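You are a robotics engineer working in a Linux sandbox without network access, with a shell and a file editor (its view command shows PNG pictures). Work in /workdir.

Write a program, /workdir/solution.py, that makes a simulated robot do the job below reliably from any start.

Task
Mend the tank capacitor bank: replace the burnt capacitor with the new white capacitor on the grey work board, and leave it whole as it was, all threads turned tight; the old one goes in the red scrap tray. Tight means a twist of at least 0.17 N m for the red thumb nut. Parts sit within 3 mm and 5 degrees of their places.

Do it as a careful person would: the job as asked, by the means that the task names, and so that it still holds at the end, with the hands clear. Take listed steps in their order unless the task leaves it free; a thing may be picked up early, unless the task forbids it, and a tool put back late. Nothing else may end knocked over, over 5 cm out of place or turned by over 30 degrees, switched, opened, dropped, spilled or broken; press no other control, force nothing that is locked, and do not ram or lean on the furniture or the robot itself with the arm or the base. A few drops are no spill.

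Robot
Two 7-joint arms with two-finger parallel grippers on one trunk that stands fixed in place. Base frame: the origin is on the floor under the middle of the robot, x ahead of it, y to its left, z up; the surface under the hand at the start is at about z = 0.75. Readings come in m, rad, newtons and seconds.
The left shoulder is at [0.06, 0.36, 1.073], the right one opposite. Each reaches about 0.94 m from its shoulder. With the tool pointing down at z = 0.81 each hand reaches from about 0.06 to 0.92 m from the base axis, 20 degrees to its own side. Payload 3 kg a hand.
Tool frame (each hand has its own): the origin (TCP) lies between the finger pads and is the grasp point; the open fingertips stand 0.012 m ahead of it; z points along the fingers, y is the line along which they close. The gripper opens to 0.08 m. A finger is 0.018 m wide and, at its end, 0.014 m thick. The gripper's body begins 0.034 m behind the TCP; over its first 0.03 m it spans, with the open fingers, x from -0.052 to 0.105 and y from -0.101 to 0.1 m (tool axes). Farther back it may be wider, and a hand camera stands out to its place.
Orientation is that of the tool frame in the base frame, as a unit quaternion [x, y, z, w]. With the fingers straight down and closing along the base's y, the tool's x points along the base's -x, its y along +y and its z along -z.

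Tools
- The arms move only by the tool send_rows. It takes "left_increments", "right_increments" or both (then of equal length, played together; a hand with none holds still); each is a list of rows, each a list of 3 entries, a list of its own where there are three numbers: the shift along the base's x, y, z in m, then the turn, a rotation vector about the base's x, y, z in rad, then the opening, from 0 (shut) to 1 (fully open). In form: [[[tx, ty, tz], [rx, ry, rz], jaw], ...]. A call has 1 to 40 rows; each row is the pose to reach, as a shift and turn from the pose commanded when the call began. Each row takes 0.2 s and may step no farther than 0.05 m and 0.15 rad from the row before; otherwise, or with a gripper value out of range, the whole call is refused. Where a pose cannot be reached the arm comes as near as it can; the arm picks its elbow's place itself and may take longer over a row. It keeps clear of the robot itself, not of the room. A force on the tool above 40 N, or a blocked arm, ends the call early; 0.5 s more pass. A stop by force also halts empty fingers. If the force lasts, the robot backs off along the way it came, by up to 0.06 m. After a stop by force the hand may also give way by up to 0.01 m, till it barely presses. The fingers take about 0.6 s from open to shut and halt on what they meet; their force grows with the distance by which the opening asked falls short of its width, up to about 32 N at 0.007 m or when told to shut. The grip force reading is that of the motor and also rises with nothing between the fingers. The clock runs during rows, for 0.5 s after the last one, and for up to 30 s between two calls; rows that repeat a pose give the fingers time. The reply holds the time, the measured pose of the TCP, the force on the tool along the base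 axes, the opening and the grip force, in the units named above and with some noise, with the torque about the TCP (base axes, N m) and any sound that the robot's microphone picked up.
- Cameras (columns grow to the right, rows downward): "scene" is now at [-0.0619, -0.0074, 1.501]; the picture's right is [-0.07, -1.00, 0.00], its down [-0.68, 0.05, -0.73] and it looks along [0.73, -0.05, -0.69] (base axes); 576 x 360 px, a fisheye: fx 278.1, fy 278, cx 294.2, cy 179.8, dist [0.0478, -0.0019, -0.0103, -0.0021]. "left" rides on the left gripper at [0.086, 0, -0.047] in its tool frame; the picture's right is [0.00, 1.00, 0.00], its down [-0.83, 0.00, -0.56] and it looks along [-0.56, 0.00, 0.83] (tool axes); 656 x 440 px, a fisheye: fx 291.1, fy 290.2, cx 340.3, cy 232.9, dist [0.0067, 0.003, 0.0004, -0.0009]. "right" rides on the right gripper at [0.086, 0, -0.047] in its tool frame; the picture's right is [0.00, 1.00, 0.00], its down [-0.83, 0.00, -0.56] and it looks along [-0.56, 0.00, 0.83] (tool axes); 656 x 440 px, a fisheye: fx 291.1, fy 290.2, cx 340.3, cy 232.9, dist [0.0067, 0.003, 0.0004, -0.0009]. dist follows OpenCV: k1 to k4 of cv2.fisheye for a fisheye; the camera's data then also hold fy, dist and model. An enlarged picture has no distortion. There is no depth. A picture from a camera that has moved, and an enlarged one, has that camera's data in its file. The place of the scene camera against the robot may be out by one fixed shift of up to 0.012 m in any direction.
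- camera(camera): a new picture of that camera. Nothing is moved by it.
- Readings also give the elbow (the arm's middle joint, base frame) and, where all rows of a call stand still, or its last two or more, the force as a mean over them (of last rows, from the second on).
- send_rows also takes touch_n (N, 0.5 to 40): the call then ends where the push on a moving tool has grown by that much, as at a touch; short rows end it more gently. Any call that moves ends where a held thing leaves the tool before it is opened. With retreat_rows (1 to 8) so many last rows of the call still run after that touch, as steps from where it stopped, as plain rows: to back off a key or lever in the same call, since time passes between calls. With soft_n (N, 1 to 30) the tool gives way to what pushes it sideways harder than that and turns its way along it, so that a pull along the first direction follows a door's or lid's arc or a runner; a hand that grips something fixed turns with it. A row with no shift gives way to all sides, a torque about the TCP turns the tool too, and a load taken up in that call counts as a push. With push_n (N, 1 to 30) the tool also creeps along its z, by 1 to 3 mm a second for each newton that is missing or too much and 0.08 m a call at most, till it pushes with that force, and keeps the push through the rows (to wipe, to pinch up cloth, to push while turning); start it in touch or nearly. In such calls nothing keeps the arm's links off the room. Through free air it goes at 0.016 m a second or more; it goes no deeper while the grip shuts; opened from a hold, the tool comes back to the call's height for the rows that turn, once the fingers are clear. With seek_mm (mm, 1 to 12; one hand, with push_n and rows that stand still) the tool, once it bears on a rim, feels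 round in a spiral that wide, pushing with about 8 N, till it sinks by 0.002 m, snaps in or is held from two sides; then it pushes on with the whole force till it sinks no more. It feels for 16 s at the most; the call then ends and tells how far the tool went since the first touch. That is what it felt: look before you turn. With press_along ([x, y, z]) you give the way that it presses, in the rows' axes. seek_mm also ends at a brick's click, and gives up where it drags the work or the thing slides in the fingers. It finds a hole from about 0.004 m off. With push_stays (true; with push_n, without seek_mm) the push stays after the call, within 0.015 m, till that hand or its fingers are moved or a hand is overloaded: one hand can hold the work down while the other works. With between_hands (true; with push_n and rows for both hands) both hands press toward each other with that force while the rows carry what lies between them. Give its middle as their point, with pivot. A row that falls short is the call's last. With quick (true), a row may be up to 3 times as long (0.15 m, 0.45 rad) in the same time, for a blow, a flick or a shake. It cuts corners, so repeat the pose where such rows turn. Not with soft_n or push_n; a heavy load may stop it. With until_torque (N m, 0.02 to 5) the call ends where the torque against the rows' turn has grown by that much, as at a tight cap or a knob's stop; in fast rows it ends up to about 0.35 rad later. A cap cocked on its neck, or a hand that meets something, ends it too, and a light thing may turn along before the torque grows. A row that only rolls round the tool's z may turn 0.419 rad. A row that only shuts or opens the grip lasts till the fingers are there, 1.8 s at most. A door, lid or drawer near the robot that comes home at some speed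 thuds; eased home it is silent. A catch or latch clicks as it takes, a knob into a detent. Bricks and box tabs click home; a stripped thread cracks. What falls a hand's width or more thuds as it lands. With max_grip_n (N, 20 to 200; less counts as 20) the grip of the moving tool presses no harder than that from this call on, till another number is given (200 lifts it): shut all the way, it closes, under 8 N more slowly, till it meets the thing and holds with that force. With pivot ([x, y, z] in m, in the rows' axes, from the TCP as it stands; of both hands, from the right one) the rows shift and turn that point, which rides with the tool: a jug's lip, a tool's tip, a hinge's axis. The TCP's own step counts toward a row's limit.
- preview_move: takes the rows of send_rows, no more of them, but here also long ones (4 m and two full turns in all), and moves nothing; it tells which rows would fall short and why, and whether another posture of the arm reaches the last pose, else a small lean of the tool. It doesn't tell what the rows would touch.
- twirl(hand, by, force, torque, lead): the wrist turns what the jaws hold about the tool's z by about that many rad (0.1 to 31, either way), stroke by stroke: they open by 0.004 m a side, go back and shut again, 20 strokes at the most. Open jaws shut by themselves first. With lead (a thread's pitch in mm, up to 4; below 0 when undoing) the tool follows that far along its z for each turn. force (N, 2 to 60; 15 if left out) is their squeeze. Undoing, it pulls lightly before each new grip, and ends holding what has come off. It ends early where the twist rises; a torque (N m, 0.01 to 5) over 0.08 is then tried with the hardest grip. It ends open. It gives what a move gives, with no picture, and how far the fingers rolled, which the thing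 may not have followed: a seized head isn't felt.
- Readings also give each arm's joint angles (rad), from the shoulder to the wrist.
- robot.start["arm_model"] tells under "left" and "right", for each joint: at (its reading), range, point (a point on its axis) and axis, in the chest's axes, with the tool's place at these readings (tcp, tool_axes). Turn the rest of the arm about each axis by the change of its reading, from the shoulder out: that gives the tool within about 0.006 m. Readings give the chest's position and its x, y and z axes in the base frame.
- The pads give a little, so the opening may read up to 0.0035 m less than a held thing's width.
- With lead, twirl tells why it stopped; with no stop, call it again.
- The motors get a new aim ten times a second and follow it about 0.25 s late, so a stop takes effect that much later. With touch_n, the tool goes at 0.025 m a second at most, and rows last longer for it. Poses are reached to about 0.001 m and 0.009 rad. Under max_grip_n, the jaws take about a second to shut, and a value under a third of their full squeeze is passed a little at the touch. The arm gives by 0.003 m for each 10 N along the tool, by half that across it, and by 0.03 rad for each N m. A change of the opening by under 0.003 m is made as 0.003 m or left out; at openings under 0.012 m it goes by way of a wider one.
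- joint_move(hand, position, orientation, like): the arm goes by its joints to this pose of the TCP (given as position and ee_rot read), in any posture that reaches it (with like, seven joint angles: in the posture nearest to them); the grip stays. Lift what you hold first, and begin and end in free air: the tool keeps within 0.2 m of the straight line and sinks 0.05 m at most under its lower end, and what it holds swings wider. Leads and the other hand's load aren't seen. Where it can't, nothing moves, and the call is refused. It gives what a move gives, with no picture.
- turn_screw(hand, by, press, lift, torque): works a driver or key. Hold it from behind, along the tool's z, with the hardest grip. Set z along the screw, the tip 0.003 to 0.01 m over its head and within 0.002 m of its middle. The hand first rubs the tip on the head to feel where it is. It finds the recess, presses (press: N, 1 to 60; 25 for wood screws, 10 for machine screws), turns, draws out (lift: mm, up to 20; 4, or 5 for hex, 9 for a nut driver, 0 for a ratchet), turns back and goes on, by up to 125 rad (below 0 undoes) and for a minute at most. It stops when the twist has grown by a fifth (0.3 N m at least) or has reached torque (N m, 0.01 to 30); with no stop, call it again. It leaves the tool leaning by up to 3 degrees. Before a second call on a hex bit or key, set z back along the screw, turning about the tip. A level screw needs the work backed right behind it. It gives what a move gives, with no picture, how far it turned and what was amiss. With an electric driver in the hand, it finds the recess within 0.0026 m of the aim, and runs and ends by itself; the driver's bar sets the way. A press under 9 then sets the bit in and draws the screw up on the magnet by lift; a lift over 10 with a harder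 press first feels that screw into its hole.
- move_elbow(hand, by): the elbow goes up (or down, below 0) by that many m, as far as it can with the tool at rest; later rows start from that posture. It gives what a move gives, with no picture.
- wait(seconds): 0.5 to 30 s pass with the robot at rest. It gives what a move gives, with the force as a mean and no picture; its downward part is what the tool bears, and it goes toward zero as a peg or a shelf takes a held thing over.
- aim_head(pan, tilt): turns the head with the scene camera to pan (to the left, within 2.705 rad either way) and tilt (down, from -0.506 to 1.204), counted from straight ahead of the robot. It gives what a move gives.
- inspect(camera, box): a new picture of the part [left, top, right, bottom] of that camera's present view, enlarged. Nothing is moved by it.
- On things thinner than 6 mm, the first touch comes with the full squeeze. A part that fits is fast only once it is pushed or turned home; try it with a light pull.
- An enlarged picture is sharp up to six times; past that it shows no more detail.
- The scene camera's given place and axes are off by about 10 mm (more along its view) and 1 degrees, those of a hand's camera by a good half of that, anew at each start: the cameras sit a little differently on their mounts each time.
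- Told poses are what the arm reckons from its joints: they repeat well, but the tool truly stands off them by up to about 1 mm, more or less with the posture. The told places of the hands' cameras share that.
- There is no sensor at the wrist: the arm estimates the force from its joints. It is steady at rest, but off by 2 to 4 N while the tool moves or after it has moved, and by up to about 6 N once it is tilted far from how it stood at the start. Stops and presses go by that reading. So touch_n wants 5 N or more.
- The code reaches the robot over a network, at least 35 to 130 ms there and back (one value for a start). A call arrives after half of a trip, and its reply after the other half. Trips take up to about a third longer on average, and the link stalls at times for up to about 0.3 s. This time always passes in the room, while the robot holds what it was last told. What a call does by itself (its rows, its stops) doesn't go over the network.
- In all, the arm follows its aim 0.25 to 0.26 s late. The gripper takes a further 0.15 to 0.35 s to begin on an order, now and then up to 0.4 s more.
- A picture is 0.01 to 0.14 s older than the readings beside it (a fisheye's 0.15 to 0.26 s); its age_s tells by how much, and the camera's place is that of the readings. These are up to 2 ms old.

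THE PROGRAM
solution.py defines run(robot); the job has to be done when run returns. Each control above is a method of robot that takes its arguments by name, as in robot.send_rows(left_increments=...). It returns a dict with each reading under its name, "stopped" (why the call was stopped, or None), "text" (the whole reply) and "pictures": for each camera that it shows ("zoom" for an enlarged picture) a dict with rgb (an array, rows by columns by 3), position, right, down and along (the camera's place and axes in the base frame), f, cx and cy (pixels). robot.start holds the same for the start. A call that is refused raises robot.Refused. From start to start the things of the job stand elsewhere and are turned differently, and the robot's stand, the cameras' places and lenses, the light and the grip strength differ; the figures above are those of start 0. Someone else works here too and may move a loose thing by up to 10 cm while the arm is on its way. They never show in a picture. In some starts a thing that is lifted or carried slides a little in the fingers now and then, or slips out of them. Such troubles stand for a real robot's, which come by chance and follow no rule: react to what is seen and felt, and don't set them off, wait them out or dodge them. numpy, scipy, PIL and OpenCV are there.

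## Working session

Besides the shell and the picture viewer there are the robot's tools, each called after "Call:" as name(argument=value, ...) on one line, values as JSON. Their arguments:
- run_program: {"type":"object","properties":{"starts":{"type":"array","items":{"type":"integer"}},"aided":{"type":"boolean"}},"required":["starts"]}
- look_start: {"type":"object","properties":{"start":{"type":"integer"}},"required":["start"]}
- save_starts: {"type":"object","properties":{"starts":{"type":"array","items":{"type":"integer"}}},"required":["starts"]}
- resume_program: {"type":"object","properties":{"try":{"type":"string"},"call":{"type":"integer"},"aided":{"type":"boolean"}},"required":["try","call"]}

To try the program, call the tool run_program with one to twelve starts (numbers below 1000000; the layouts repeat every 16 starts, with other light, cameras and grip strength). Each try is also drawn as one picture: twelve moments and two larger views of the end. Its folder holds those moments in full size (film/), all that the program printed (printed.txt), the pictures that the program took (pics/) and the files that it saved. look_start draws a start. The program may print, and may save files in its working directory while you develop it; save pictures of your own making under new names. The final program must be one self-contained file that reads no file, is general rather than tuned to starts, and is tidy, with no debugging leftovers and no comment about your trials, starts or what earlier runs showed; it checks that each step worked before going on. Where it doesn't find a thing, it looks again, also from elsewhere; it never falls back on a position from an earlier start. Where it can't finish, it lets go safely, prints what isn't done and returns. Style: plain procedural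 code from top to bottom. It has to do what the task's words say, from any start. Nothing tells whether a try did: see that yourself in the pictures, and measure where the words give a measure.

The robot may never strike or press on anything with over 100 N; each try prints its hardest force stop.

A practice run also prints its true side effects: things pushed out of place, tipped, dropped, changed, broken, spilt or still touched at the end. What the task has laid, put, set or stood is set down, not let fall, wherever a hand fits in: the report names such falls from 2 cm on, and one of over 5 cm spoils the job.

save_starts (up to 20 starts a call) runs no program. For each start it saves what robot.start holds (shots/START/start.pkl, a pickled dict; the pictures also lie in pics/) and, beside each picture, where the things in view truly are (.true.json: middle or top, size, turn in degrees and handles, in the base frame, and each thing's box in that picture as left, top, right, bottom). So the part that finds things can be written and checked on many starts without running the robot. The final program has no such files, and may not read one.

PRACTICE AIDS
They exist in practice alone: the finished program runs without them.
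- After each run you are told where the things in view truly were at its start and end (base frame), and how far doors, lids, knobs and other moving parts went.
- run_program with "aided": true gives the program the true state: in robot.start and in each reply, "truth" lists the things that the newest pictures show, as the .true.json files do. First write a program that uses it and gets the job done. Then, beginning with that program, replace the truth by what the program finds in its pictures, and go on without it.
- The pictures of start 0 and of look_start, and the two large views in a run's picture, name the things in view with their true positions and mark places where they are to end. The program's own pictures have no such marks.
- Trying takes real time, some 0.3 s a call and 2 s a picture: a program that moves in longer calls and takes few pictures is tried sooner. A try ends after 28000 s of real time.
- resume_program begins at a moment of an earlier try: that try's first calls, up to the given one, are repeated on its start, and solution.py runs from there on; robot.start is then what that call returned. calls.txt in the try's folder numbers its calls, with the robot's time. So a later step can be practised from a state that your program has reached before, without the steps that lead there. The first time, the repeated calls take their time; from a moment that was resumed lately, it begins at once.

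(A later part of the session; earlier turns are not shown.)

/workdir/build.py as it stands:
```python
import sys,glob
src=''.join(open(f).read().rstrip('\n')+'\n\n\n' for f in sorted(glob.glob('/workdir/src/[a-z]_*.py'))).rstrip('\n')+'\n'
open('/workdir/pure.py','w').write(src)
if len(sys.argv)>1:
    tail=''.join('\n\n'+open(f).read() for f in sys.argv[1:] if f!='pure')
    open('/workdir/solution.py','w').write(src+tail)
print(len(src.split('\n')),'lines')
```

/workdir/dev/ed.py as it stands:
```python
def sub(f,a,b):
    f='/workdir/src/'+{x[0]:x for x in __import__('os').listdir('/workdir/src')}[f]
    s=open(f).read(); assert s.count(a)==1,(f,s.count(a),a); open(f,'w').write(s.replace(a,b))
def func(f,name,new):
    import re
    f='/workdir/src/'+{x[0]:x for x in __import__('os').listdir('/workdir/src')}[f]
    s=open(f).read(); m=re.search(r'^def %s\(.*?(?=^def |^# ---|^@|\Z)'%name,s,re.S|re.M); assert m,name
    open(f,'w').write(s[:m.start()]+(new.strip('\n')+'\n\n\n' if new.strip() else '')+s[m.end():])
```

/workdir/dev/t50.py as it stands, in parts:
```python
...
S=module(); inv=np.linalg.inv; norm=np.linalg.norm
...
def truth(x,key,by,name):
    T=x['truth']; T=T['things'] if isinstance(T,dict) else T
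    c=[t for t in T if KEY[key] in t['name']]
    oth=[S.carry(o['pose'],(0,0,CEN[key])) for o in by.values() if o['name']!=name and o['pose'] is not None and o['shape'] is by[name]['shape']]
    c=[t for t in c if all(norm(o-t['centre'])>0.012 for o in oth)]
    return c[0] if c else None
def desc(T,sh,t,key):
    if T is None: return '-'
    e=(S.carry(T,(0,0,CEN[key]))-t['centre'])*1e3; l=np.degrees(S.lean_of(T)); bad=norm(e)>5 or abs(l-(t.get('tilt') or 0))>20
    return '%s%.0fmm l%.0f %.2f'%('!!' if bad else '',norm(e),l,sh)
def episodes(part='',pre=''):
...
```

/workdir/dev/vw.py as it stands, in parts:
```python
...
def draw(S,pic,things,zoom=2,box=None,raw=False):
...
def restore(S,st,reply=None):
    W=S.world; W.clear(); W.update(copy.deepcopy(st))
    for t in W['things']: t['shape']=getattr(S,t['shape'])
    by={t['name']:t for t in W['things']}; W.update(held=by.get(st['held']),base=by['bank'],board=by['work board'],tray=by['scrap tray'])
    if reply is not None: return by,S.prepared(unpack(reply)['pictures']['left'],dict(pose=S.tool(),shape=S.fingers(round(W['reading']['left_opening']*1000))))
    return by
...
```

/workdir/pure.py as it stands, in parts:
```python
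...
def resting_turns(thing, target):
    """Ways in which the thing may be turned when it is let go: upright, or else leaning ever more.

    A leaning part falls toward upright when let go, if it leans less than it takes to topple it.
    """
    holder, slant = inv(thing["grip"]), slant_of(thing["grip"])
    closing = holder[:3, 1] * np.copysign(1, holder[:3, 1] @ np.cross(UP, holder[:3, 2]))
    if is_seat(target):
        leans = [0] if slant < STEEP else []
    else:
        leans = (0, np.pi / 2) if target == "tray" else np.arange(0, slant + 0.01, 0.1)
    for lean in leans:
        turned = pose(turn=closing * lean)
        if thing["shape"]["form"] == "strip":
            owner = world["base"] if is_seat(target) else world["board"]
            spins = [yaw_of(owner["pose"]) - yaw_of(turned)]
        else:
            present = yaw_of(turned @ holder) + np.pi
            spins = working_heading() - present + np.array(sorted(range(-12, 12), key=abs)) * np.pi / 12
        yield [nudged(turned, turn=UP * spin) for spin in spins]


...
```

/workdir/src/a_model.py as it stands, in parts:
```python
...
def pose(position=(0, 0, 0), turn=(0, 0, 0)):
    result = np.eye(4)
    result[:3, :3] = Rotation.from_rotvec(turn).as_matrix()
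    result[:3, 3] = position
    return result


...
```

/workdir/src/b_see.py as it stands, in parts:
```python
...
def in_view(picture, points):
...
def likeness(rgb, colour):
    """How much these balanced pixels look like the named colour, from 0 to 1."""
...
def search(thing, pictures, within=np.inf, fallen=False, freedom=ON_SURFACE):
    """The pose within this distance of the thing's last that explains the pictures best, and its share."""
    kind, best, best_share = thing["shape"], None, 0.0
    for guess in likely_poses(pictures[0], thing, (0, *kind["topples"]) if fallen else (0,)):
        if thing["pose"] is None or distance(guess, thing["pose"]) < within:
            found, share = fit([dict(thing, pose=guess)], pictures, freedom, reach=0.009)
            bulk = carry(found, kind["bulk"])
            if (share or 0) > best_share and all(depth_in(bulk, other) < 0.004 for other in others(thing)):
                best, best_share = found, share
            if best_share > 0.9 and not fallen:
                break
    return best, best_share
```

View /tmp/v.png

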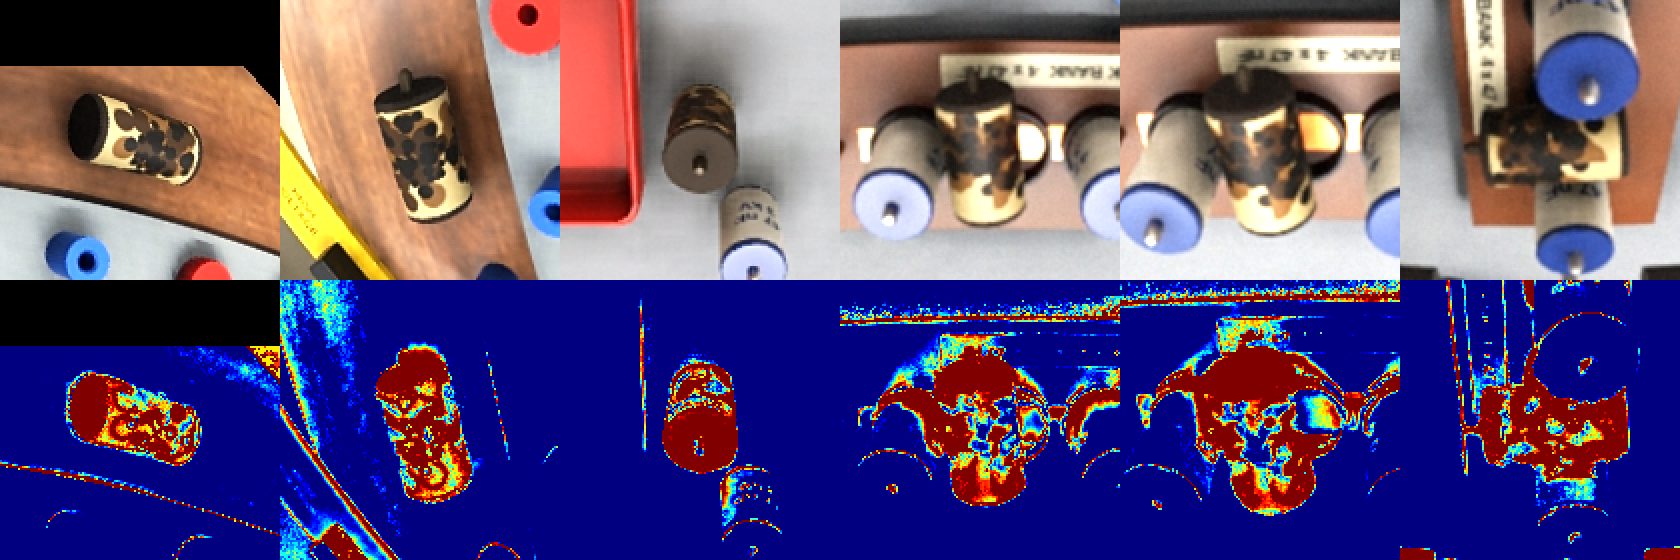

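```bash
cd /workdir/dev && cat > t57.py <<'EOF'
from t50 import *
ims=[]
for run,c,name,key,pics in episodes('burnt'):
    for i,st,x in pics[:3]:
        by,pic=restore(S,st,x); t=truth(x,key,by,name)
        if t is None or i not in (220,155): continue
        th=dict(by[name],pose=S.pose(t['centre'],(0,0,np.pi/4)))
        T,sh=S.search(th,[pic],fallen=True); print(i,desc(T,sh,t,key))
        a=draw(S,pic,[dict(th,pose=T)],zoom=1)
        m=(S.likeness(pic['image'],'scorched')*255).astype(np.uint8)
        ims.append(np.hstack([a,np.dstack([m]*3)]))
cv2.imwrite('/tmp/v.png',np.vstack(ims))
EOF
python3 t57.py
```

```text
155 !!6mm l90 0.86
220 !!163mm l46 1.00
```

View /tmp/v.png

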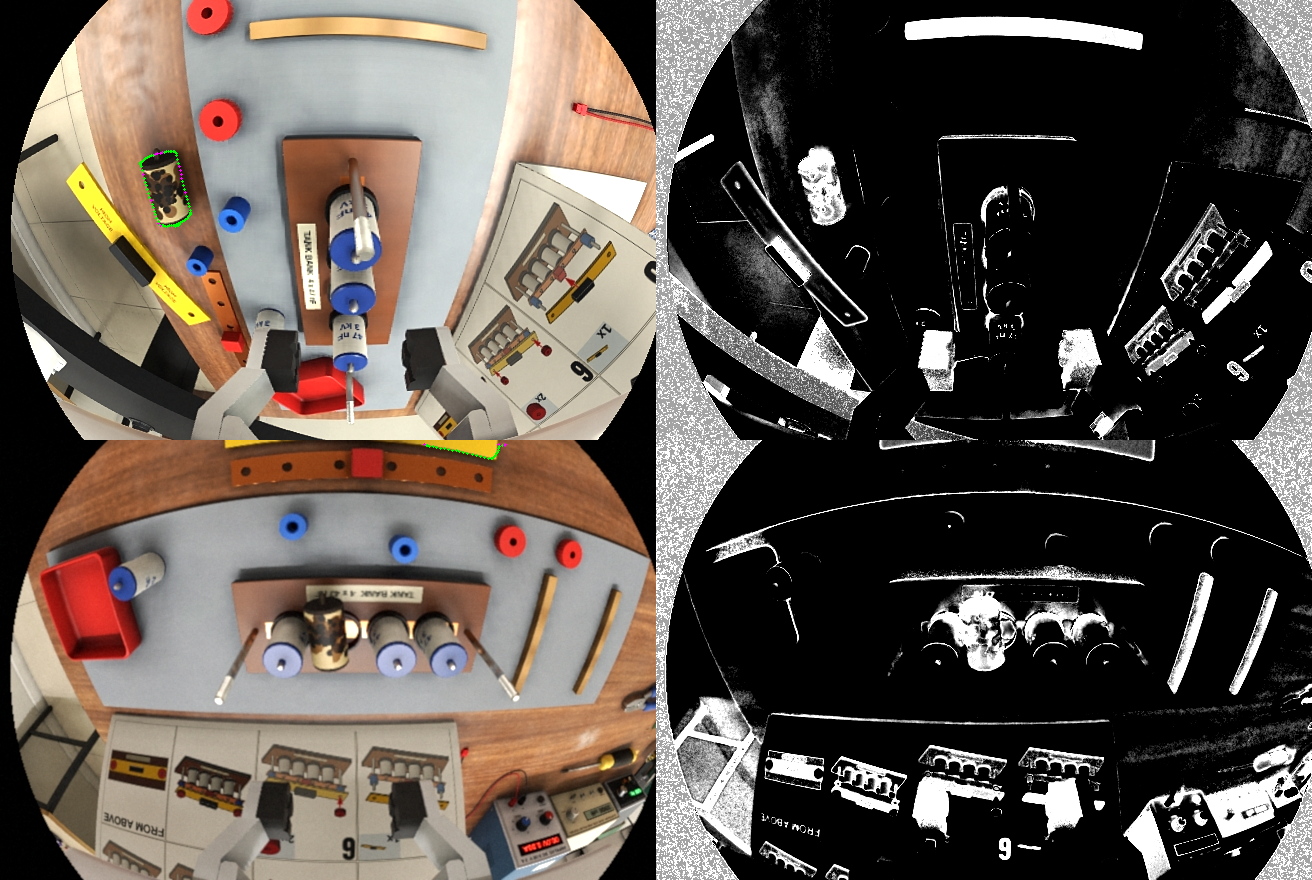

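```bash
cd /workdir/dev && (timeout 500 python3 t50.py > /tmp/t50_before.txt 2>&1 &) ; sleep 3; cd /workdir && python3 - <<'EOF'
exec(open('/workdir/dev/ed.py').read())
sub('b','''            if (share or 0) > best_share and all(''','''            share = (share or 0) * np.sqrt(max(in_view(picture, bulk).mean() for picture in pictures))
            if share > best_share and all(''')
EOF
python3 build.py && cd dev && timeout 560 python3 t50.py > /tmp/t50_after.txt 2>&1; wc -l /tmp/t50_*.txt; grep -c '!!' /tmp/t50_before.txt /tmp/t50_after.txt; cut -c1-170 /tmp/t50_after.txt
```

```text
1408 lines
   52 /tmp/t50_after.txt
   52 /tmp/t50_before.txt
  104 total
/tmp/t50_before.txt:19
/tmp/t50_after.txt:19
1316 79 guard [  1 141   3] tilt 0 | one 2mm l0 0.91 | two 1mm l0 0.94 | any 2mm l4 0.94 10s
1324 105 sleeve 2 [-48  78   9] tilt 0 | one 1mm l0 1.00 | two 1mm l0 1.00 | any 1mm l2 1.00 1s
1324 176 bus bar [  2 117   2] tilt 0 | one 1mm l0 0.92 | two 1mm l0 0.77 | any 1mm l11 0.67 13s
1617 79 guard [ 0 -1 90] tilt 0 | one - | two !!115mm l124 0.08 | any !!35mm l174 0.62 13s
1639 39 nut 1 [103  73   6] tilt 0 | one 1mm l0 1.00 | two 1mm l0 1.00 | any 1mm l8 1.00 | 1.00 | 0.81 2s
1639 231 guard [ -6 128   5] tilt 124 | one 1mm l124 1.00 | two 1mm l124 1.00 | any !!14mm l57 1.00 10s
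171 39 nut 1 [-66   7  92] tilt 0 | one 1mm l0 1.00 | two 1mm l0 1.00 | any 1mm l1 1.00 | 1.00 | 0.55 2s
171 83 nut 2 [114  35   6] tilt 180 | one !!1mm l0 1.00 | two !!1mm l0 1.00 | any !!2mm l16 1.00 | 1.00 | 1.00 2s
1710 39 nut 1 [-20 138   0] tilt 180 | one !!2mm l0 0.89 | two !!1mm l0 1.00 | any !!3mm l11 1.00 | 1.00 | 1.00 2s
1710 56 nut 1 [ 17 121   0] tilt 180 | one !!1mm l0 1.00 | two !!1mm l0 1.00 | any !!2mm l11 1.00 | 1.00 | 1.00 2s
1710 100 nut 2 [121  33   6] tilt 0 | one 1mm l0 1.00 | two 1mm l0 1.00 | any 1mm l6 1.00 | 1.00 | 0.86 2s
1712 80 guard [ 1 -1 90] tilt 0 | one !!56mm l124 0.13 | two !!70mm l124 0.07 | any !!23mm l178 0.68 17s
1712 149 burnt capacitor [ 72 128   7] tilt 90 | one 1mm l90 0.72 | two !!18mm l46 0.45 | any !!6mm l114 0.49 7s
1714 39 nut 1 [21 66  6] tilt 180 | one !!1mm l0 1.00 | two !!1mm l0 1.00 | any !!3mm l13 1.00 | 1.00 | 1.00 2s
1714 66 nut 1 [113  73   6] tilt 180 | one !!1mm l0 1.00 | two !!1mm l0 1.00 | any !!3mm l4 1.00 | 1.00 | 1.00 2s
1714 112 nut 2 [84 -1 97] tilt 0 | one !!1mm l90 0.97 | two !!2mm l90 0.79 | any !!4mm l123 0.94 | 0.00 | 0.00 2s
1714 127 nut 2 [65  1 97] tilt 0 | one !!7mm l0 1.00 | two !!2mm l90 0.83 | any !!2mm l57 1.00 | 0.52 | 0.25 2s
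1714 171 sleeve 1 [-37  50   9] tilt 0 | one 1mm l0 1.00 | two 1mm l0 1.00 | any 1mm l1 1.00 1s
1714 209 sleeve 2 [65  1 72] tilt 0 | one - | two - | any - 0s
1714 226 sleeve 2 [10 38 23] tilt 0 | one 1mm l0 1.00 | two 1mm l0 1.00 | any 1mm l1 1.00 1s
1714 243 sleeve 2 [-41  72   9] tilt 0 | one 1mm l0 1.00 | two 1mm l0 1.00 | any 1mm l1 1.00 1s
172 39 nut 1 [-84   1  97] tilt 0 | one !!2mm l90 0.97 | two !!3mm l90 0.68 | any !!3mm l135 0.83 | 0.00 | 0.00 2s
172 111 sleeve 1 [-17  61   9] tilt 0 | one 2mm l0 1.00 | two 2mm l0 1.00 | any 2mm l1 1.00 1s
172 135 sleeve 1 [-4 66  9] tilt 0 | one 2mm l0 1.00 | two 2mm l0 1.00 | any 2mm l1 1.00 1s
172 173 sleeve 2 [85  1 72] tilt 0 | one - | two 3mm l0 0.86 | any 2mm l1 0.86 2s
172 216 burnt capacitor [-180   23   26] tilt 0 | one 2mm l0 0.97 4s
173 93 sleeve 1 [-19  56   9] tilt 0 | one 1mm l0 1.00 | two 1mm l0 1.00 | any 2mm l1 1.00 1s
173 144 bus bar [-6 50 10] tilt 90 | one 1mm l90 0.98 | two 1mm l90 0.98 | any 1mm l92 0.97 12s
174 111 sleeve 1 [-48  79   9] tilt 0 | one 1mm l0 1.00 | two 1mm l0 1.00 | any 1mm l1 1.00 1s
175 39 nut 1 [-46  10  92] tilt 180 | one !!8mm l90 1.00 | two 1mm l180 0.81 | any 1mm l178 0.85 | 0.64 | 0.81 2s
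175 85 nut 2 [110  20  13] tilt 90 | one 2mm l90 0.76 | two 2mm l90 0.94 | any 1mm l84 1.00 | 0.53 | 0.54 2s
176 39 nut 1 [-45  15  92] tilt 0 | one 0mm l0 1.00 | two 1mm l0 0.99 | any 0mm l1 0.99 | 0.99 | 0.57 2s
176 111 sleeve 1 [ 0 81  9] tilt 0 | one 2mm l0 1.00 | two 1mm l0 1.00 | any 1mm l1 1.00 1s
176 154 bus bar [ -2 121   2] tilt 0 | one 2mm l0 0.91 | two 1mm l0 0.88 | any 2mm l0 0.91 12s
176 171 bus bar [  0 122   2] tilt 0 | one 2mm l0 0.95 | two 1mm l0 0.90 | any 2mm l0 0.94 12s
176 188 bus bar [ -1 120   2] tilt 0 | one 2mm l0 0.94 | two 1mm l0 0.90 | any 2mm l1 0.91 12s
176 218 burnt capacitor [-27   9  35] tilt 90 | one !!232mm l90 0.61 | two !!82mm l90 0.14 | any - 5s
177 39 nut 1 [-84  -1  97] tilt 0 | one !!1mm l90 0.94 | two !!1mm l90 0.66 | any !!2mm l109 0.80 | 0.00 | 0.00 2s
177 84 nut 2 [84  0 97] tilt 0 | one !!2mm l90 0.95 | two !!3mm l90 0.82 | any !!5mm l121 0.98 | 0.00 | 0.00 2s
177 102 nut 2 [128  35   6] tilt 0 | one 1mm l0 1.00 | two 1mm l0 1.00 | any 2mm l4 1.00 | 1.00 | 0.74 2s
178 39 nut 1 [-85  -1  97] tilt 0 | one !!0mm l90 1.00 | two !!3mm l90 0.67 | any !!4mm l121 0.80 | 0.00 | 0.00 2s
178 103 guard [ -2 166   3] tilt 0 | one 1mm l0 1.00 | two 1mm l0 1.00 | any 2mm l4 1.00 11s
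178 148 sleeve 2 [-49  79   9] tilt 0 | one 1mm l0 1.00 | two 1mm l0 1.00 | any 1mm l2 1.00 1s
178 182 bus bar [  0 119   2] tilt 0 | one 2mm l0 0.96 | two 2mm l0 0.95 | any 2mm l0 0.98 13s
179 39 nut 1 [-33  63   6] tilt 0 | one 2mm l0 1.00 | two 2mm l0 1.00 | any 2mm l1 1.00 | 1.00 | 0.68 2s
179 63 nut 1 [ 4 67  6] tilt 0 | one 2mm l0 1.00 | two 1mm l0 1.00 | any 2mm l4 1.00 | 1.00 | 0.67 2s
179 133 guard [ 0 59 19] tilt 15 | one !!12mm l124 0.43 | two !!11mm l124 0.33 | any 1mm l16 1.00 12s
1848 118 bus bar [ 0 -1 68] tilt 0 | one 2mm l0 0.97 | two 1mm l0 0.89 | any 1mm l0 0.92 19s
1848 180 bus bar [-144  119    2] tilt 0 | one 2mm l0 0.97 | two 1mm l0 0.96 | any 2mm l0 0.97 13s
1850 146 new capacitor [-127  -24   13] tilt 90 | one !!6mm l90 0.89 | two 2mm l90 0.75 | any 2mm l89 0.81 3s
1850 162 new capacitor [-127  -24   13] tilt 90 | one 1mm l90 0.68 | two 2mm l90 0.73 | any 2mm l89 0.71 5s
1850 182 new capacitor [-127  -24   13] tilt 90 | one 1mm l90 0.66 | two 1mm l90 0.76 | any 2mm l89 0.74 5s
```

```bash
cd /workdir && cat dev/many.sh && sed -n 1,200p dev/mock.py
```

```text
#!/bin/bash
# usage: many.sh tag < lines of mock args
export OMP_NUM_THREADS=1 OPENBLAS_NUM_THREADS=1 TR=${TR:-1}; mkdir -p /tmp/m/$1; cp /workdir/pure.py /tmp/m/$1/sol.py; export SOL=/tmp/m/$1/sol.py
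xargs -P2 -I{} bash -c "python3 /workdir/dev/mock.py {} > '/tmp/m/$1/{}.txt' 2>&1"
"""python3 dev/mock.py LAYOUT SEED [faults]   faults: slide, drop=N:mode, move=name"""
import pickle,json,sys,os,time,importlib.util,numpy as np,cv2
from numpy.linalg import inv,norm
from scipy.spatial.transform import Rotation as Rot
sp=importlib.util.spec_from_file_location('M','/workdir/pure.py'); M=importlib.util.module_from_spec(sp); sp.loader.exec_module(M)
pose,carry,nudged,UP=M.pose,M.carry,M.nudged,M.UP
RED,BLUE,WHITE,YEL,BROWN,GREY,DARK,COP,MET=(200,45,40),(50,75,160),(205,200,185),(230,200,40),(135,80,55),(140,140,140),(35,28,24),(220,140,80),(170,165,160)
def dense(solids,step=0.0015):
    out=[]
    for s in solids:
        lo,hi=s['corners'].min(0),s['corners'].max(0)
        g=np.stack(np.meshgrid(*[np.linspace(a,b,int((b-a)/step)+2) for a,b in zip(lo,hi)]),-1).reshape(-1,3)
        d=(g@s['normals'].T-s['offsets']).max(1); out+=[g[(d<1e-6)&(d>-step)],s['corners']]
    return np.vstack(out)
def mk(name,kind,T,cols,extra=()):
    sol=list(zip(kind['filled'],cols+[cols[-1]]*30))+list(extra)
    return dict(name=name,kind=kind,T=T,sol=sol,pts=dense(kind['filled']) if 'width' in kind else None,seat=None,home=T.copy())
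NOM=pose(); NOM[:3,:3]=np.array([[0,1,0],[-0.8269,0,-0.5624],[-0.5624,0,0.8269]]).T; NOM[:3,:3]=Rot.from_matrix(NOM[:3,:3]).as_matrix(); NOM[:3,3]=[0.086,0,-0.047]
class Robot:
    class Refused(Exception): pass
    def __init__(s,n,seed,faults):
        s.rng=r=np.random.default_rng(seed); s.faults=faults; s.start=pickle.load(open(f'/workdir/shots/{n}/start.pkl','rb'))
        tr=[t for c in ('left','scene','right') for t in json.load(open(f'/workdir/shots/{n}/pics/000_{c}.true.json'))['things']]
        cap=[t for t in tr if t['name']=='white capacitor' and t['centre'][2]<0.79][0]; tray=[t for t in tr if t['name']=='red scrap tray'][0]
        B=pose((0.7636,0.0567,0.756),(0,0,np.pi/4)); s.base=mk('base',M.BASE,B.copy(),[BROWN,(30,29,28),MET,MET,DARK])
        s.things=[mk('board',M.BOARD,B,[GREY,(180,140,80),(180,140,80),(170,165,150)]),s.base]
        def seat(name,kind,x,z,cols,extra=()):
            t=mk(name,kind,B@pose((x,0,z)),cols,extra); t['seat']=(x,z); t['x']=x; s.things.append(t); return t
        bot=[(M.disc(0.0261,-0.0001,0.002),BLUE)]
        for k,x in enumerate(M.CUPS):
            if k==1: seat('burnt',M.BURNT,x,M.CAPACITOR_SEAT,[DARK])
            else: seat('cap%d'%k,M.CAPACITOR,x,M.CAPACITOR_SEAT,[BLUE,WHITE,BLUE,MET])
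        seat('bar',M.BAR,0,M.BAR_SEAT,[RED,COP]); seat('guard',M.GUARD,0,M.GUARD_SEAT,[YEL,DARK])
        for k,x in enumerate(M.STUDS):
            seat('sleeve%d'%k,M.SLEEVE,x,M.SLEEVE_SEAT,[BLUE]); seat('nut%d'%k,M.NUT,x,M.NUT_SEAT,[RED])['gap']=-0.0002
        s.things.append(mk('new',M.CAPACITOR,pose(np.r_[cap['centre'][:2],0.756]),[BLUE,WHITE,BLUE,MET]))
        s.things.append(mk('tray',M.TRAY,pose(np.r_[tray['top'][:2],0.756],(0,0,np.radians(tray['yaw']))),[(170,35,30),RED]))
        s.C=pose(s.start['left_position'],Rot.from_quat(s.start['left_ee_rot']).as_rotvec()); s.o=0.08; s.held=None; s.t=0; s.picks=0; s.npic=0
        s.r={k:v for k,v in s.start.items() if k!='pictures'}; s.err=np.zeros(3); s.off=r.normal(0,0.0003,3); s.cpu=time.process_time(); s.own=0
        s.mount=pose(r.normal(0,[0.004,0.004,0.008]),r.normal(0,0.006,3)); s.cast=r.uniform(0.93,1.07,3)*r.uniform(0.6,1.1)
        p=s.pic=s.start['pictures']['left']; v,u=np.mgrid[:440,:656]; x,y=(u-p['cx'])/p['f'],(v-p['cy'])/p['fy']; rd=np.hypot(x,y)+1e-9; th=rd.copy()
        for _ in range(6): th=rd/np.polyval([*p['dist'][::-1],1],th**2)
        s.rays=np.dstack([x/rd*np.sin(th),y/rd*np.sin(th),np.cos(th)]).astype(np.float32); s.heading=None
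    def log(s,*a): print('   [mock %.0f]'%s.t,*a,flush=True)
    def true(s): return nudged(s.C,s.err+s.off)
    def enter(s): s.own+=time.process_time()-s.cpu; s.t+=time.process_time()-s.cpu+0.1
    def reply(s,stopped=None,text=''):
        T=nudged(s.C,s.err); s.r.update(left_position=T[:3,3].round(4).tolist(),left_ee_rot=Rot.from_matrix(T[:3,:3]).as_quat().round(3).tolist(),left_opening=round(s.o,4),t=round(s.t,1),stopped=stopped,text=text)
        s.cpu=time.process_time(); return dict(s.r)
    def named(s,n): return [t for t in s.things if t['name']==n][0]
    def inside(s,P,skip=()):
        hits=[]
        if (P[:,2]<0.75-0.0002).any(): hits.append('table')
        lo,hi=P.min(0),P.max(0)
        for t in s.things:
            if t['name'] in skip: continue
            c=carry(t['T'],t['kind']['bulk'][:]) if 'box' not in t or t['box'][0] is not t['T'] else None
            if c is not None: t['box']=(t['T'],c.min(0),c.max(0))
            a,b=t['box'][1:]
            if (lo>b).any() or (hi<a).any(): continue
            Q=P[((P>a)&(P<b)).all(1)]
            if not len(Q): continue
            d=carry(inv(t['T']),Q)@t['kind']['normals'].T-t['kind']['offsets']
            if (np.maximum.reduceat(d,t['kind']['firsts'],axis=1)<-0.0003).any(): hits.append(t['name'])
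        return hits
    def seat_of(s,t,T):
        L=inv(s.base['T'])@T; k=t['kind']
        if M.lean_of(L)>0.06: return None
        xs,z={id(M.NUT):(M.STUDS,M.NUT_START),id(M.SLEEVE):(M.STUDS,M.SLEEVE_SEAT),id(M.BAR):((0,),M.BAR_SEAT),id(M.GUARD):((0,),M.GUARD_SEAT)}.get(id(k),(M.CUPS,M.CAPACITOR_SEAT))
        for x in xs:
            e=np.hypot(L[0,3]-x,abs(L[1,3])+(0.084*abs(np.sin(M.yaw_of(L))) if k['form']=='strip' else 0))
            if e<(0.004 if t.get('on') else 0.0014): return x,z,L[2,3]-z
    def blocked(s,T):
        h=s.held; skip=[h['name']] if h else []
        hits=s.inside(carry(T,M.hand_points(s.o+0.002*bool(h))),skip)
        if h and 'gap' not in h:
            H=T@h['grip']; st=s.seat_of(h,H)
            if st:
                h['on']=(inv(s.base['T'])@H)[2,3]<(0.099 if st[1]>0.05 else 0.02)
                if st[2]<-0.0012: hits.append('seat')
            else: h['on']=False; hits+=s.inside(carry(H,h['pts'][::3]),skip)
        return hits
    def land(s,t,T):
        lean=M.lean_of(T); ax=M.unit(np.cross(T[:3,2],UP)); tip={id(M.NUT):1.25,id(M.GUARD):1.3,id(M.BAR):1.15,id(M.SLEEVE):0.76}.get(id(t['kind']),0.48); rest=0 if lean<tip else 2.16 if t['kind'] is M.GUARD else np.pi if lean>1.95 and t['kind'] is M.NUT else np.pi/2; T=nudged(T,turn=ax*(lean-rest)); st=s.seat_of(t,T)
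        if st and not any(o['seat']==st[:2] for o in s.things if o is not t):
            t['seat']=st[:2]; t['T']=s.base['T']@pose((st[0],0,st[1]),UP*(M.yaw_of(T)-M.yaw_of(s.base['T']))*(t['kind']['form']!='strip'))
            if t['kind'] is M.NUT: t['gap']=0.006
            return st[2]
        M.world['table']=0.75; H=M.relief([dict(pose=o['T'],shape=o['kind']) for o in s.things if o is not t]); c=M.clearance(carry(T,t['pts']),H); t['T']=nudged(T,-UP*c); return c
    def jaw(s,o):
        T=s.true()
        if s.held:
            if o>s.o+0.002:
                h=s.held; s.held=None
                if 'gap' not in h:
                    f=s.land(h,h['T']); s.log('release',h['name'],'seat' if h['seat'] else np.round((inv(s.base['T'])@h['T'])[:3,3]*1e3),'fall %.1f'%(f*1e3),'lean %.2f'%M.lean_of(h['T']))
                s.o=o
            return
        if o<s.o:
            for t in s.things:
                if t['pts'] is None: continue
                P=carry(inv(T)@t['T'],t['pts']); P=P[(abs(P[:,0])<0.009)&(P[:,2]>-0.01)&(P[:,2]<0.012)&(abs(P[:,1])<s.o/2+0.001)]
                if len(P) and np.ptp(P[:,1])>o:
                    s.o=np.ptp(P[:,1])-0.0007; s.held=t; t['grip']=pose((0,-(P[:,1].max()+P[:,1].min())/2,0))@inv(T)@t['T']; t['on']=bool(t['seat']); t['z0']=T[2,3]
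                    if 'gap' not in t: t['seat']=None; s.picked(t)
                    return
        s.o=o
    def picked(s,t):
        s.picks+=1; t['z0']=s.true()[2,3]; t['fault']=s.faults.get('drop%d'%s.picks) or ('slide' if 'slide' in s.faults and s.rng.random()<0.4 else None)
        a=M.hand_angles(s.C); s.log('pick',s.picks,t['name'],'grip',(t['grip'][:3,3]*1e3).round(1),'heading %.0f tilt %.2f'%(np.degrees(a[0]),a[1]))
    def step(s,C,touch):
        h=s.held; T=nudged(C,s.err+s.off); turn=M.turn_between(s.C,C)[2]
        if h and 'gap' in h:
            h['gap']=float(np.clip(h['gap']+turn/2/np.pi*0.001,-0.0003,0.006)); h['T']=s.base['T']@pose((h['seat'][0],0,M.NUT_SEAT+max(h['gap'],0)))
            if T[2,3]-h['z0']>0.0025:
                if h['gap']<0.006: s.err=s.err*(1,1,0)+UP*(h['z0']+0.001-C[2,3]-s.off[2]); s.C=C; return None
                del h['gap']; h['seat']=None; h['grip']=inv(M.at_height(T,h['z0']))@h['T']; s.picked(h)
            else: s.err[2]=np.clip(s.err[2],-0.0005,0.0005)
        hits=s.blocked(T)
        if hits and not (C[2,3]>s.C[2,3]+1e-5 and s.blocked(s.true())):
            if not touch: s.log('CRASH',hits,C[:3,3].round(3))
            elif hits!=['seat']: s.log('touch',hits)
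            return 'touch'
        s.C=C
        if h and 'gap' not in h:
            h['T']=T@h['grip']
            if h.get('fault') and T[2,3]-h['z0']>0.03:
                f=h.pop('fault')
                if f=='slide': h['grip']=pose(UP*s.rng.uniform(0.002,0.004))@h['grip']; s.log('slide'); return None
                s.held=None; s.o=0.0; h['on']=False; T0=h['T']
                for _ in range(500):
                    D=T0 if f=='back' else nudged(T0,np.r_[s.rng.normal(0,0.06,2),0.1],UP*s.rng.normal(0,0.4 if h['kind']['form']=='strip' else 3))
                    if f in('lie','flip'): D=nudged(D,turn=D[:3,0]*s.rng.choice([-1,1])*(np.pi/2 if f=='lie' else 3.1))
                    h['seat']=None; s.land(h,D); P=carry(h['T'],h['pts']); L=carry(inv(s.base['T']),P)
                    if f=='back' or (P[:,2].min()<0.757 and L[:,1].min()>-0.03 and L[:,1].max()<0.19): break
                s.log('DROP',h['name'],f,np.round((inv(s.base['T'])@h['T'])[:3,3]*1e3),'yaw %.0f'%np.degrees(M.yaw_of(h['T']))); return 'the held thing left the tool'
        m=s.faults.get('move')
        if m and s.picks>=int(s.faults.get('after',0)) and not s.held and M.distance(T,s.named(m)['T'])<0.13:
            t=s.named(m); del s.faults['move']; group=[t]+([o for o in s.things if o['seat']] if m=='base' else [])
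            for _ in range(500):
                a=s.rng.uniform(0,7); D=nudged(t['T'],np.r_[np.cos(a),np.sin(a),0]*s.rng.uniform(0.04,0.1),UP*s.rng.normal(0,0.2)); P=carry(D,t['kind']['bulk'])
                M.world['table']=0.75; H=M.relief([dict(pose=o['T'],shape=o['kind']) for o in s.things if not any(o is g for g in group)])
                if np.ptp(M.floor_under(P,cv2.dilate(H,np.ones((15,15),np.uint8))))<0.001 and abs(M.clearance(P,H))<0.001 and (m!='base' or norm(D[:2,3]-(0.06,0.36))<0.75): break
            X=D@inv(t['T'])
            for o in group: o['T']=X@o['T']
            s.log('MOVED',m,np.round((inv(s.things[0]['T'])@t['T'])[:3,3]*1e3))
    def send_rows(s,left_increments=None,right_increments=None,touch_n=None):
        s.enter(); rows=left_increments or right_increments; json.dumps(rows); a=np.zeros(3); b=np.zeros(3)
        if not 0<len(rows)<=40: raise s.Refused('rows %d'%len(rows))
        for d,r,j in rows:
            w=(Rot.from_rotvec(r)*Rot.from_rotvec(b).inv()).as_rotvec(); pure=norm(d-a)<1e-9 and norm(w[:2])<1e-6
            if norm(d-a)>0.05 or norm(w)>(0.419 if pure else 0.15) or not 0<=j<=1: raise s.Refused('step %s %s %s'%(d-a,w,j))
            a,b=np.array(d),np.array(r)
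        s.t+=0.5
        if right_increments: s.t+=0.2*len(rows); return s.reply()
        C0=s.C.copy()
        for d,r,j in rows:
            G=nudged(C0,d,r); A=s.C.copy(); w=M.turn_between(A,G); o=s.o; s.jaw(j*0.08); s.t+=0.2 if abs(o-s.o)<0.003 or M.distance(A,G)>0 else 1.0
            n=int(max(M.distance(A,G)/(0.0005 if touch_n else 0.008),norm(w)/0.1))+1
            to=G[:3,3]-0.207*G[:3,2]-M.LEFT_SHOULDER; al=to@G[:3,2]
            if np.hypot(al,norm(to-al*G[:3,2])-0.088)>0.7195 or abs(M.hand_angles(G)[0]-M.middle_heading(G))>2.85: s.log('OUT OF REACH',G[:3,3].round(3),M.hand_angles(G).round(2)); return s.reply()
            for k in range(1,n+1):
                stop=s.step(nudged(A,(G-A)[:3,3]*k/n,w*k/n),touch_n)
                if stop: s.t+=0.5; return s.reply(stop)
        if not touch_n and M.distance(C0,s.C)>0.0001 and not (s.held and 'gap' in s.held): s.err=s.rng.normal(0,0.0003,3)
        return s.reply()
    def wait(s,seconds): s.enter(); s.t+=seconds; return s.reply()
    def preview_move(s,left_increments): s.enter(); assert len(left_increments)<=40; s.cpu=time.process_time(); return dict(text='every row is in reach')
    def twirl(s,hand,by,force,torque,lead):
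        s.enter(); s.jaw(0); h=s.held; g=h['gap']; h['gap']=max(g-by/6.28*0.001,-0.0003); s.jaw(0.037); s.t+=5; a=(g-h['gap'])*6280; s.log('twirl',h['name'],round(a,2))
        return s.reply(None,'fingers rolled: %.2f\n'%(a+0.1)+('stopped: the twist' if a<by-0.01 else ''))
    def camera(s,camera):
        s.enter(); T=s.true(); Cm=T@s.mount@NOM; told=nudged(s.C,s.err)@NOM; eye=Cm[:3,3]; R=s.rays@Cm[:3,:3].T.astype(np.float32)
        z=np.where(R[...,2]<-1e-3,(0.75-eye[2])/np.minimum(R[...,2],-1e-3),9).astype(np.float32); L=carry(inv(s.things[0]['T']),eye+R*z[...,None])
        im=np.where(((L[...,1]<0.2)&(L[...,0]>-0.38)&(z<9))[...,None],np.float32((150,100,62))*(1+0.08*np.sin(L[...,1:2]*700)),np.float32((170,160,135))).astype(np.float32)
        cam=dict(s.pic,eye=eye,axes=Cm[:3,:3])
        for F,sol in [(t['T'],t['sol']) for t in s.things]+[(T,[(x,(45,42,38)) for x in M.fingers(round(s.o*1000))['filled']])]:
            e=carry(inv(F),eye)
            for x,col in sol:
                px=M.project(cam,carry(F,np.vstack([x['points'],x['corners']]))); u0,v0=np.clip(px.min(0)-3,0,700).astype(int); u1,v1=np.clip(px.max(0)+4,0,700).astype(int)
                if u1<=u0 or v1<=v0 or u0>=656 or v0>=440: continue
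                N=(x['normals']@F[:3,:3].T).astype(np.float32); sl=R[v0:v1,u0:u1]@N.T+np.float32(1e-9); cr=(x['offsets']-x['normals']@e).astype(np.float32)/sl
                en=np.where(sl<0,cr,0); k=en.argmax(-1); en=en.max(-1); hit=(en<np.where(sl>0,cr,9).min(-1))&(en<z[v0:v1,u0:u1])&(en>0)
                z[v0:v1,u0:u1][hit]=en[hit]; im[v0:v1,u0:u1][hit]=np.float32(col)*(0.75+0.25*N[k[hit]]@np.float32((-0.3,0.2,0.93)))[:,None]
        im=np.clip(cv2.GaussianBlur(im,(0,0),0.8)*s.cast+s.rng.normal(0,2,im.shape),0,255).astype(np.uint8); s.npic+=1; s.last=im
        p=dict(s.pic,rgb=im,position=told[:3,3],right=told[:3,0],down=told[:3,1],along=told[:3,2]); s.cpu=time.process_time()
        return dict(pictures={'left':p},text='',stopped=None)
    def verdict(s):
        bad=[t['name'] for t in s.things if t['name'] not in ('board','base','tray','burnt') and not t['seat']]+[t['name']+' loose' for t in s.things if t.get('gap',-1)>-0.0002]
        if abs(carry(inv(s.named('tray')['T']),s.named('burnt')['T'][:3,3])).max()>0.045: bad.append('burnt')
        print('VERDICT','ok' if not bad else bad,'t %.0f own cpu %.0f pictures %d'%(s.t,s.own,s.npic))
if __name__=='__main__':
    os.makedirs('/tmp/mock',exist_ok=True); os.chdir('/tmp/mock')
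    R=Robot(int(sys.argv[1]),int(sys.argv[2]),dict((a.split('=')+[1])[:2] for a in sys.argv[3:]))
    sp=importlib.util.spec_from_file_location('S',os.environ.get('SOL','/workdir/pure.py')); S=importlib.util.module_from_spec(sp); sp.loader.exec_module(S)
    if os.environ.get('TR'): import importlib.machinery as im; im.SourceFileLoader('tr','/workdir/dev/tracer.py').load_module().attach(S,int(os.environ['TR'])); print('true mount',((R.mount@NOM-NOM)[:3,3]*1e3).round(1),(Rot.from_matrix(R.mount[:3,:3]).as_rotvec()*1e3).round(1),'off',R.off*1e3)
    try: S.run(R)
    finally: R.verdict(); cv2.imwrite('/tmp/mock/last.png',R.last[...,::-1])
```

```bash
cd /workdir && python3 - <<'EOF'
exec(open('/workdir/dev/ed.py').read())
sub('d','np.arange(0, slant + 0.01, 0.1)','np.arange(0, slant + 0.01, 0.05)')
EOF
python3 build.py && sed -i 's/M.CAPACITOR_SEAT,\[DARK\])/M.CAPACITOR_SEAT,[(45,38,33)])/' dev/mock.py && time (for n in $(seq 0 15); do echo "$n $n"; done | dev/many.sh a19); grep -H -E "VERDICT|CRASH|Traceback|Stopped|Looking|OUT OF" /tmp/m/a19/*.txt | cut -c1-150
```

```text
1408 lines
/tmp/m/a19/0 0.txt:VERDICT ok t 697 own cpu 12 pictures 58
/tmp/m/a19/1 1.txt:VERDICT ok t 685 own cpu 12 pictures 56
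/tmp/m/a19/10 10.txt:VERDICT ok t 689 own cpu 12 pictures 58
/tmp/m/a19/11 11.txt:VERDICT ok t 686 own cpu 12 pictures 55
/tmp/m/a19/12 12.txt:VERDICT ok t 678 own cpu 12 pictures 54
/tmp/m/a19/13 13.txt:VERDICT ok t 675 own cpu 11 pictures 54
/tmp/m/a19/14 14.txt:VERDICT ok t 692 own cpu 11 pictures 54
/tmp/m/a19/15 15.txt:VERDICT ok t 684 own cpu 11 pictures 57
/tmp/m/a19/2 2.txt:VERDICT ok t 677 own cpu 11 pictures 54
/tmp/m/a19/3 3.txt:VERDICT ok t 684 own cpu 12 pictures 55
/tmp/m/a19/4 4.txt:VERDICT ok t 704 own cpu 13 pictures 58
/tmp/m/a19/5 5.txt:VERDICT ok t 683 own cpu 11 pictures 55
/tmp/m/a19/6 6.txt:VERDICT ok t 688 own cpu 12 pictures 54
/tmp/m/a19/7 7.txt:VERDICT ok t 715 own cpu 13 pictures 59
/tmp/m/a19/8 8.txt:VERDICT ok t 695 own cpu 12 pictures 58
/tmp/m/a19/9 9.txt:VERDICT ok t 678 own cpu 12 pictures 54
real	6m32.132s
user	11m0.419s
sys	0m19.595s
```

```bash
cd /workdir && time (cat <<'EOF' | dev/many.sh b19
0 1 drop13=flip
3 2 drop14=flip
5 3 drop13=lie
6 4 drop7=lie
7 5 drop7=up
14 13 move=tray after=6
9 10 move=base after=3
2 6 drop8=lie
8 7 move=new after=7
10 8 drop12=up drop10=lie
11 9 drop6=lie slide
12 11 drop7=back drop9=back
EOF
); grep -H -E "VERDICT|CRASH|Traceback|Stopped|Looking|OUT OF|DROP|MOVED" /tmp/m/b19/*.txt | cut -c12-190
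```

```text
0 1 drop13=flip.txt:   [mock 428] DROP nut1 flip [123. 101.  13.] yaw 138
0 1 drop13=flip.txt:Looking for the nut 2 again: it slipped out of the fingers.
0 1 drop13=flip.txt:Stopped: the fingers cannot get round the nut 2. Not done: putting the bank together, tightening the nuts.
0 1 drop13=flip.txt:VERDICT ['nut0', 'nut1'] t 450 own cpu 16 pictures 50
10 8 drop12=up drop10=lie.txt:   [mock 363] DROP sleeve1 lie [-86. 137.   7.] yaw 149
10 8 drop12=up drop10=lie.txt:Looking for the sleeve 2 again: it slipped out of the fingers.
10 8 drop12=up drop10=lie.txt:Stopped: the sleeve 2 does not go where it belongs. Not done: putting the bank together, tightening the nuts.
10 8 drop12=up drop10=lie.txt:VERDICT ['guard', 'sleeve0', 'nut0', 'sleeve1', 'nut1'] t 638 own cpu 32 pictures 91
11 9 drop6=lie slide.txt:   [mock 280] DROP bar lie [52. 59. 10.] yaw 42
11 9 drop6=lie slide.txt:Looking for the bus bar again: it slipped out of the fingers.
11 9 drop6=lie slide.txt:Stopped: the fingers cannot get round the bus bar. Not done: taking the bank apart, putting the burnt capacitor in the tray, fitting the new capacitor, pu
11 9 drop6=lie slide.txt:VERDICT ['bar', 'guard', 'sleeve0', 'nut0', 'sleeve1', 'nut1', 'new', 'burnt'] t 310 own cpu 19 pictures 24
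12 11 drop7=back drop9=back.txt:   [mock 304] DROP burnt back [-18.   0.  14.] yaw 45
12 11 drop7=back drop9=back.txt:Looking for the burnt capacitor again: it slipped out of the fingers.
12 11 drop7=back drop9=back.txt:   [mock 361] DROP new back [-70.  71.  -0.] yaw 0
12 11 drop7=back drop9=back.txt:Looking for the new capacitor again: it slipped out of the fingers.
12 11 drop7=back drop9=back.txt:VERDICT ok t 751 own cpu 27 pictures 66
14 13 move=tray after=6.txt:   [mock 305] MOVED tray [-186.   31.    0.]
14 13 move=tray after=6.txt:VERDICT ok t 710 own cpu 12 pictures 60
2 6 drop8=lie.txt:   [mock 319] DROP new lie [-125.   44.   13.] yaw 102
2 6 drop8=lie.txt:Looking for the new capacitor again: it slipped out of the fingers.
2 6 drop8=lie.txt:VERDICT ok t 755 own cpu 22 pictures 64
3 2 drop14=flip.txt:   [mock 435] DROP nut0 flip [-85. 101.  13.] yaw -127
3 2 drop14=flip.txt:Looking for the nut 1 again: it slipped out of the fingers.
3 2 drop14=flip.txt:Stopped: the fingers cannot get round the nut 1. Not done: putting the bank together, tightening the nuts.
3 2 drop14=flip.txt:VERDICT ['nut0', 'nut1 loose'] t 457 own cpu 14 pictures 48
5 3 drop13=lie.txt:   [mock 418] DROP nut1 lie [67. 57. 12.] yaw -135
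5 3 drop13=lie.txt:Looking for the nut 2 again: it slipped out of the fingers.
5 3 drop13=lie.txt:Stopped: the fingers cannot get round the nut 2. Not done: putting the bank together, tightening the nuts.
5 3 drop13=lie.txt:VERDICT ['nut0', 'nut1'] t 436 own cpu 11 pictures 46
6 4 drop7=lie.txt:   [mock 299] DROP burnt lie [-156.   19.   13.] yaw 116
6 4 drop7=lie.txt:Looking for the burnt capacitor again: it slipped out of the fingers.
6 4 drop7=lie.txt:VERDICT ok t 726 own cpu 26 pictures 61
7 5 drop7=up.txt:   [mock 296] DROP burnt up [-45. 130.  -2.] yaw 58
7 5 drop7=up.txt:Looking for the burnt capacitor again: it slipped out of the fingers.
7 5 drop7=up.txt:VERDICT ok t 731 own cpu 23 pictures 62
8 7 move=new after=7.txt:   [mock 305] MOVED new [-147.  -62.    0.]
8 7 move=new after=7.txt:Looking for the new capacitor again: it is not where it was.
8 7 move=new after=7.txt:VERDICT ok t 702 own cpu 17 pictures 58
9 10 move=base after=3.txt:   [mock 235] MOVED base [19. 57.  0.]
9 10 move=base after=3.txt:Looking for the sleeve 1 again: the fingers did not close on it.
9 10 move=base after=3.txt:Looking for the sleeve 1 again: the fingers met something on their way to it.
9 10 move=base after=3.txt:   [mock 332] CRASH ['base'] [0.805 0.151 0.837]
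9 10 move=base after=3.txt:   [mock 335] CRASH ['base'] [0.805 0.151 0.865]
9 10 move=base after=3.txt:   [mock 339] CRASH ['cap2', 'bar'] [0.762 0.143 0.832]
9 10 move=base after=3.txt:Stopped: the hand cannot get to where it is needed. Not done: taking the bank apart, putting the burnt capacitor in the tray, fitting the new capacitor,
9 10 move=base after=3.txt:   [mock 342] CRASH ['bar'] [0.754 0.141 0.84 ]
9 10 move=base after=3.txt:   [mock 346] CRASH ['bar'] [0.746 0.139 0.839]
9 10 move=base after=3.txt:   [mock 349] CRASH ['bar'] [0.741 0.138 0.839]
9 10 move=base after=3.txt:VERDICT ['guard', 'nut0', 'sleeve1', 'nut1', 'new', 'burnt'] t 356 own cpu 26 pictures 32
real	4m56.181s
user	8m41.510s
sys	0m14.141s
```

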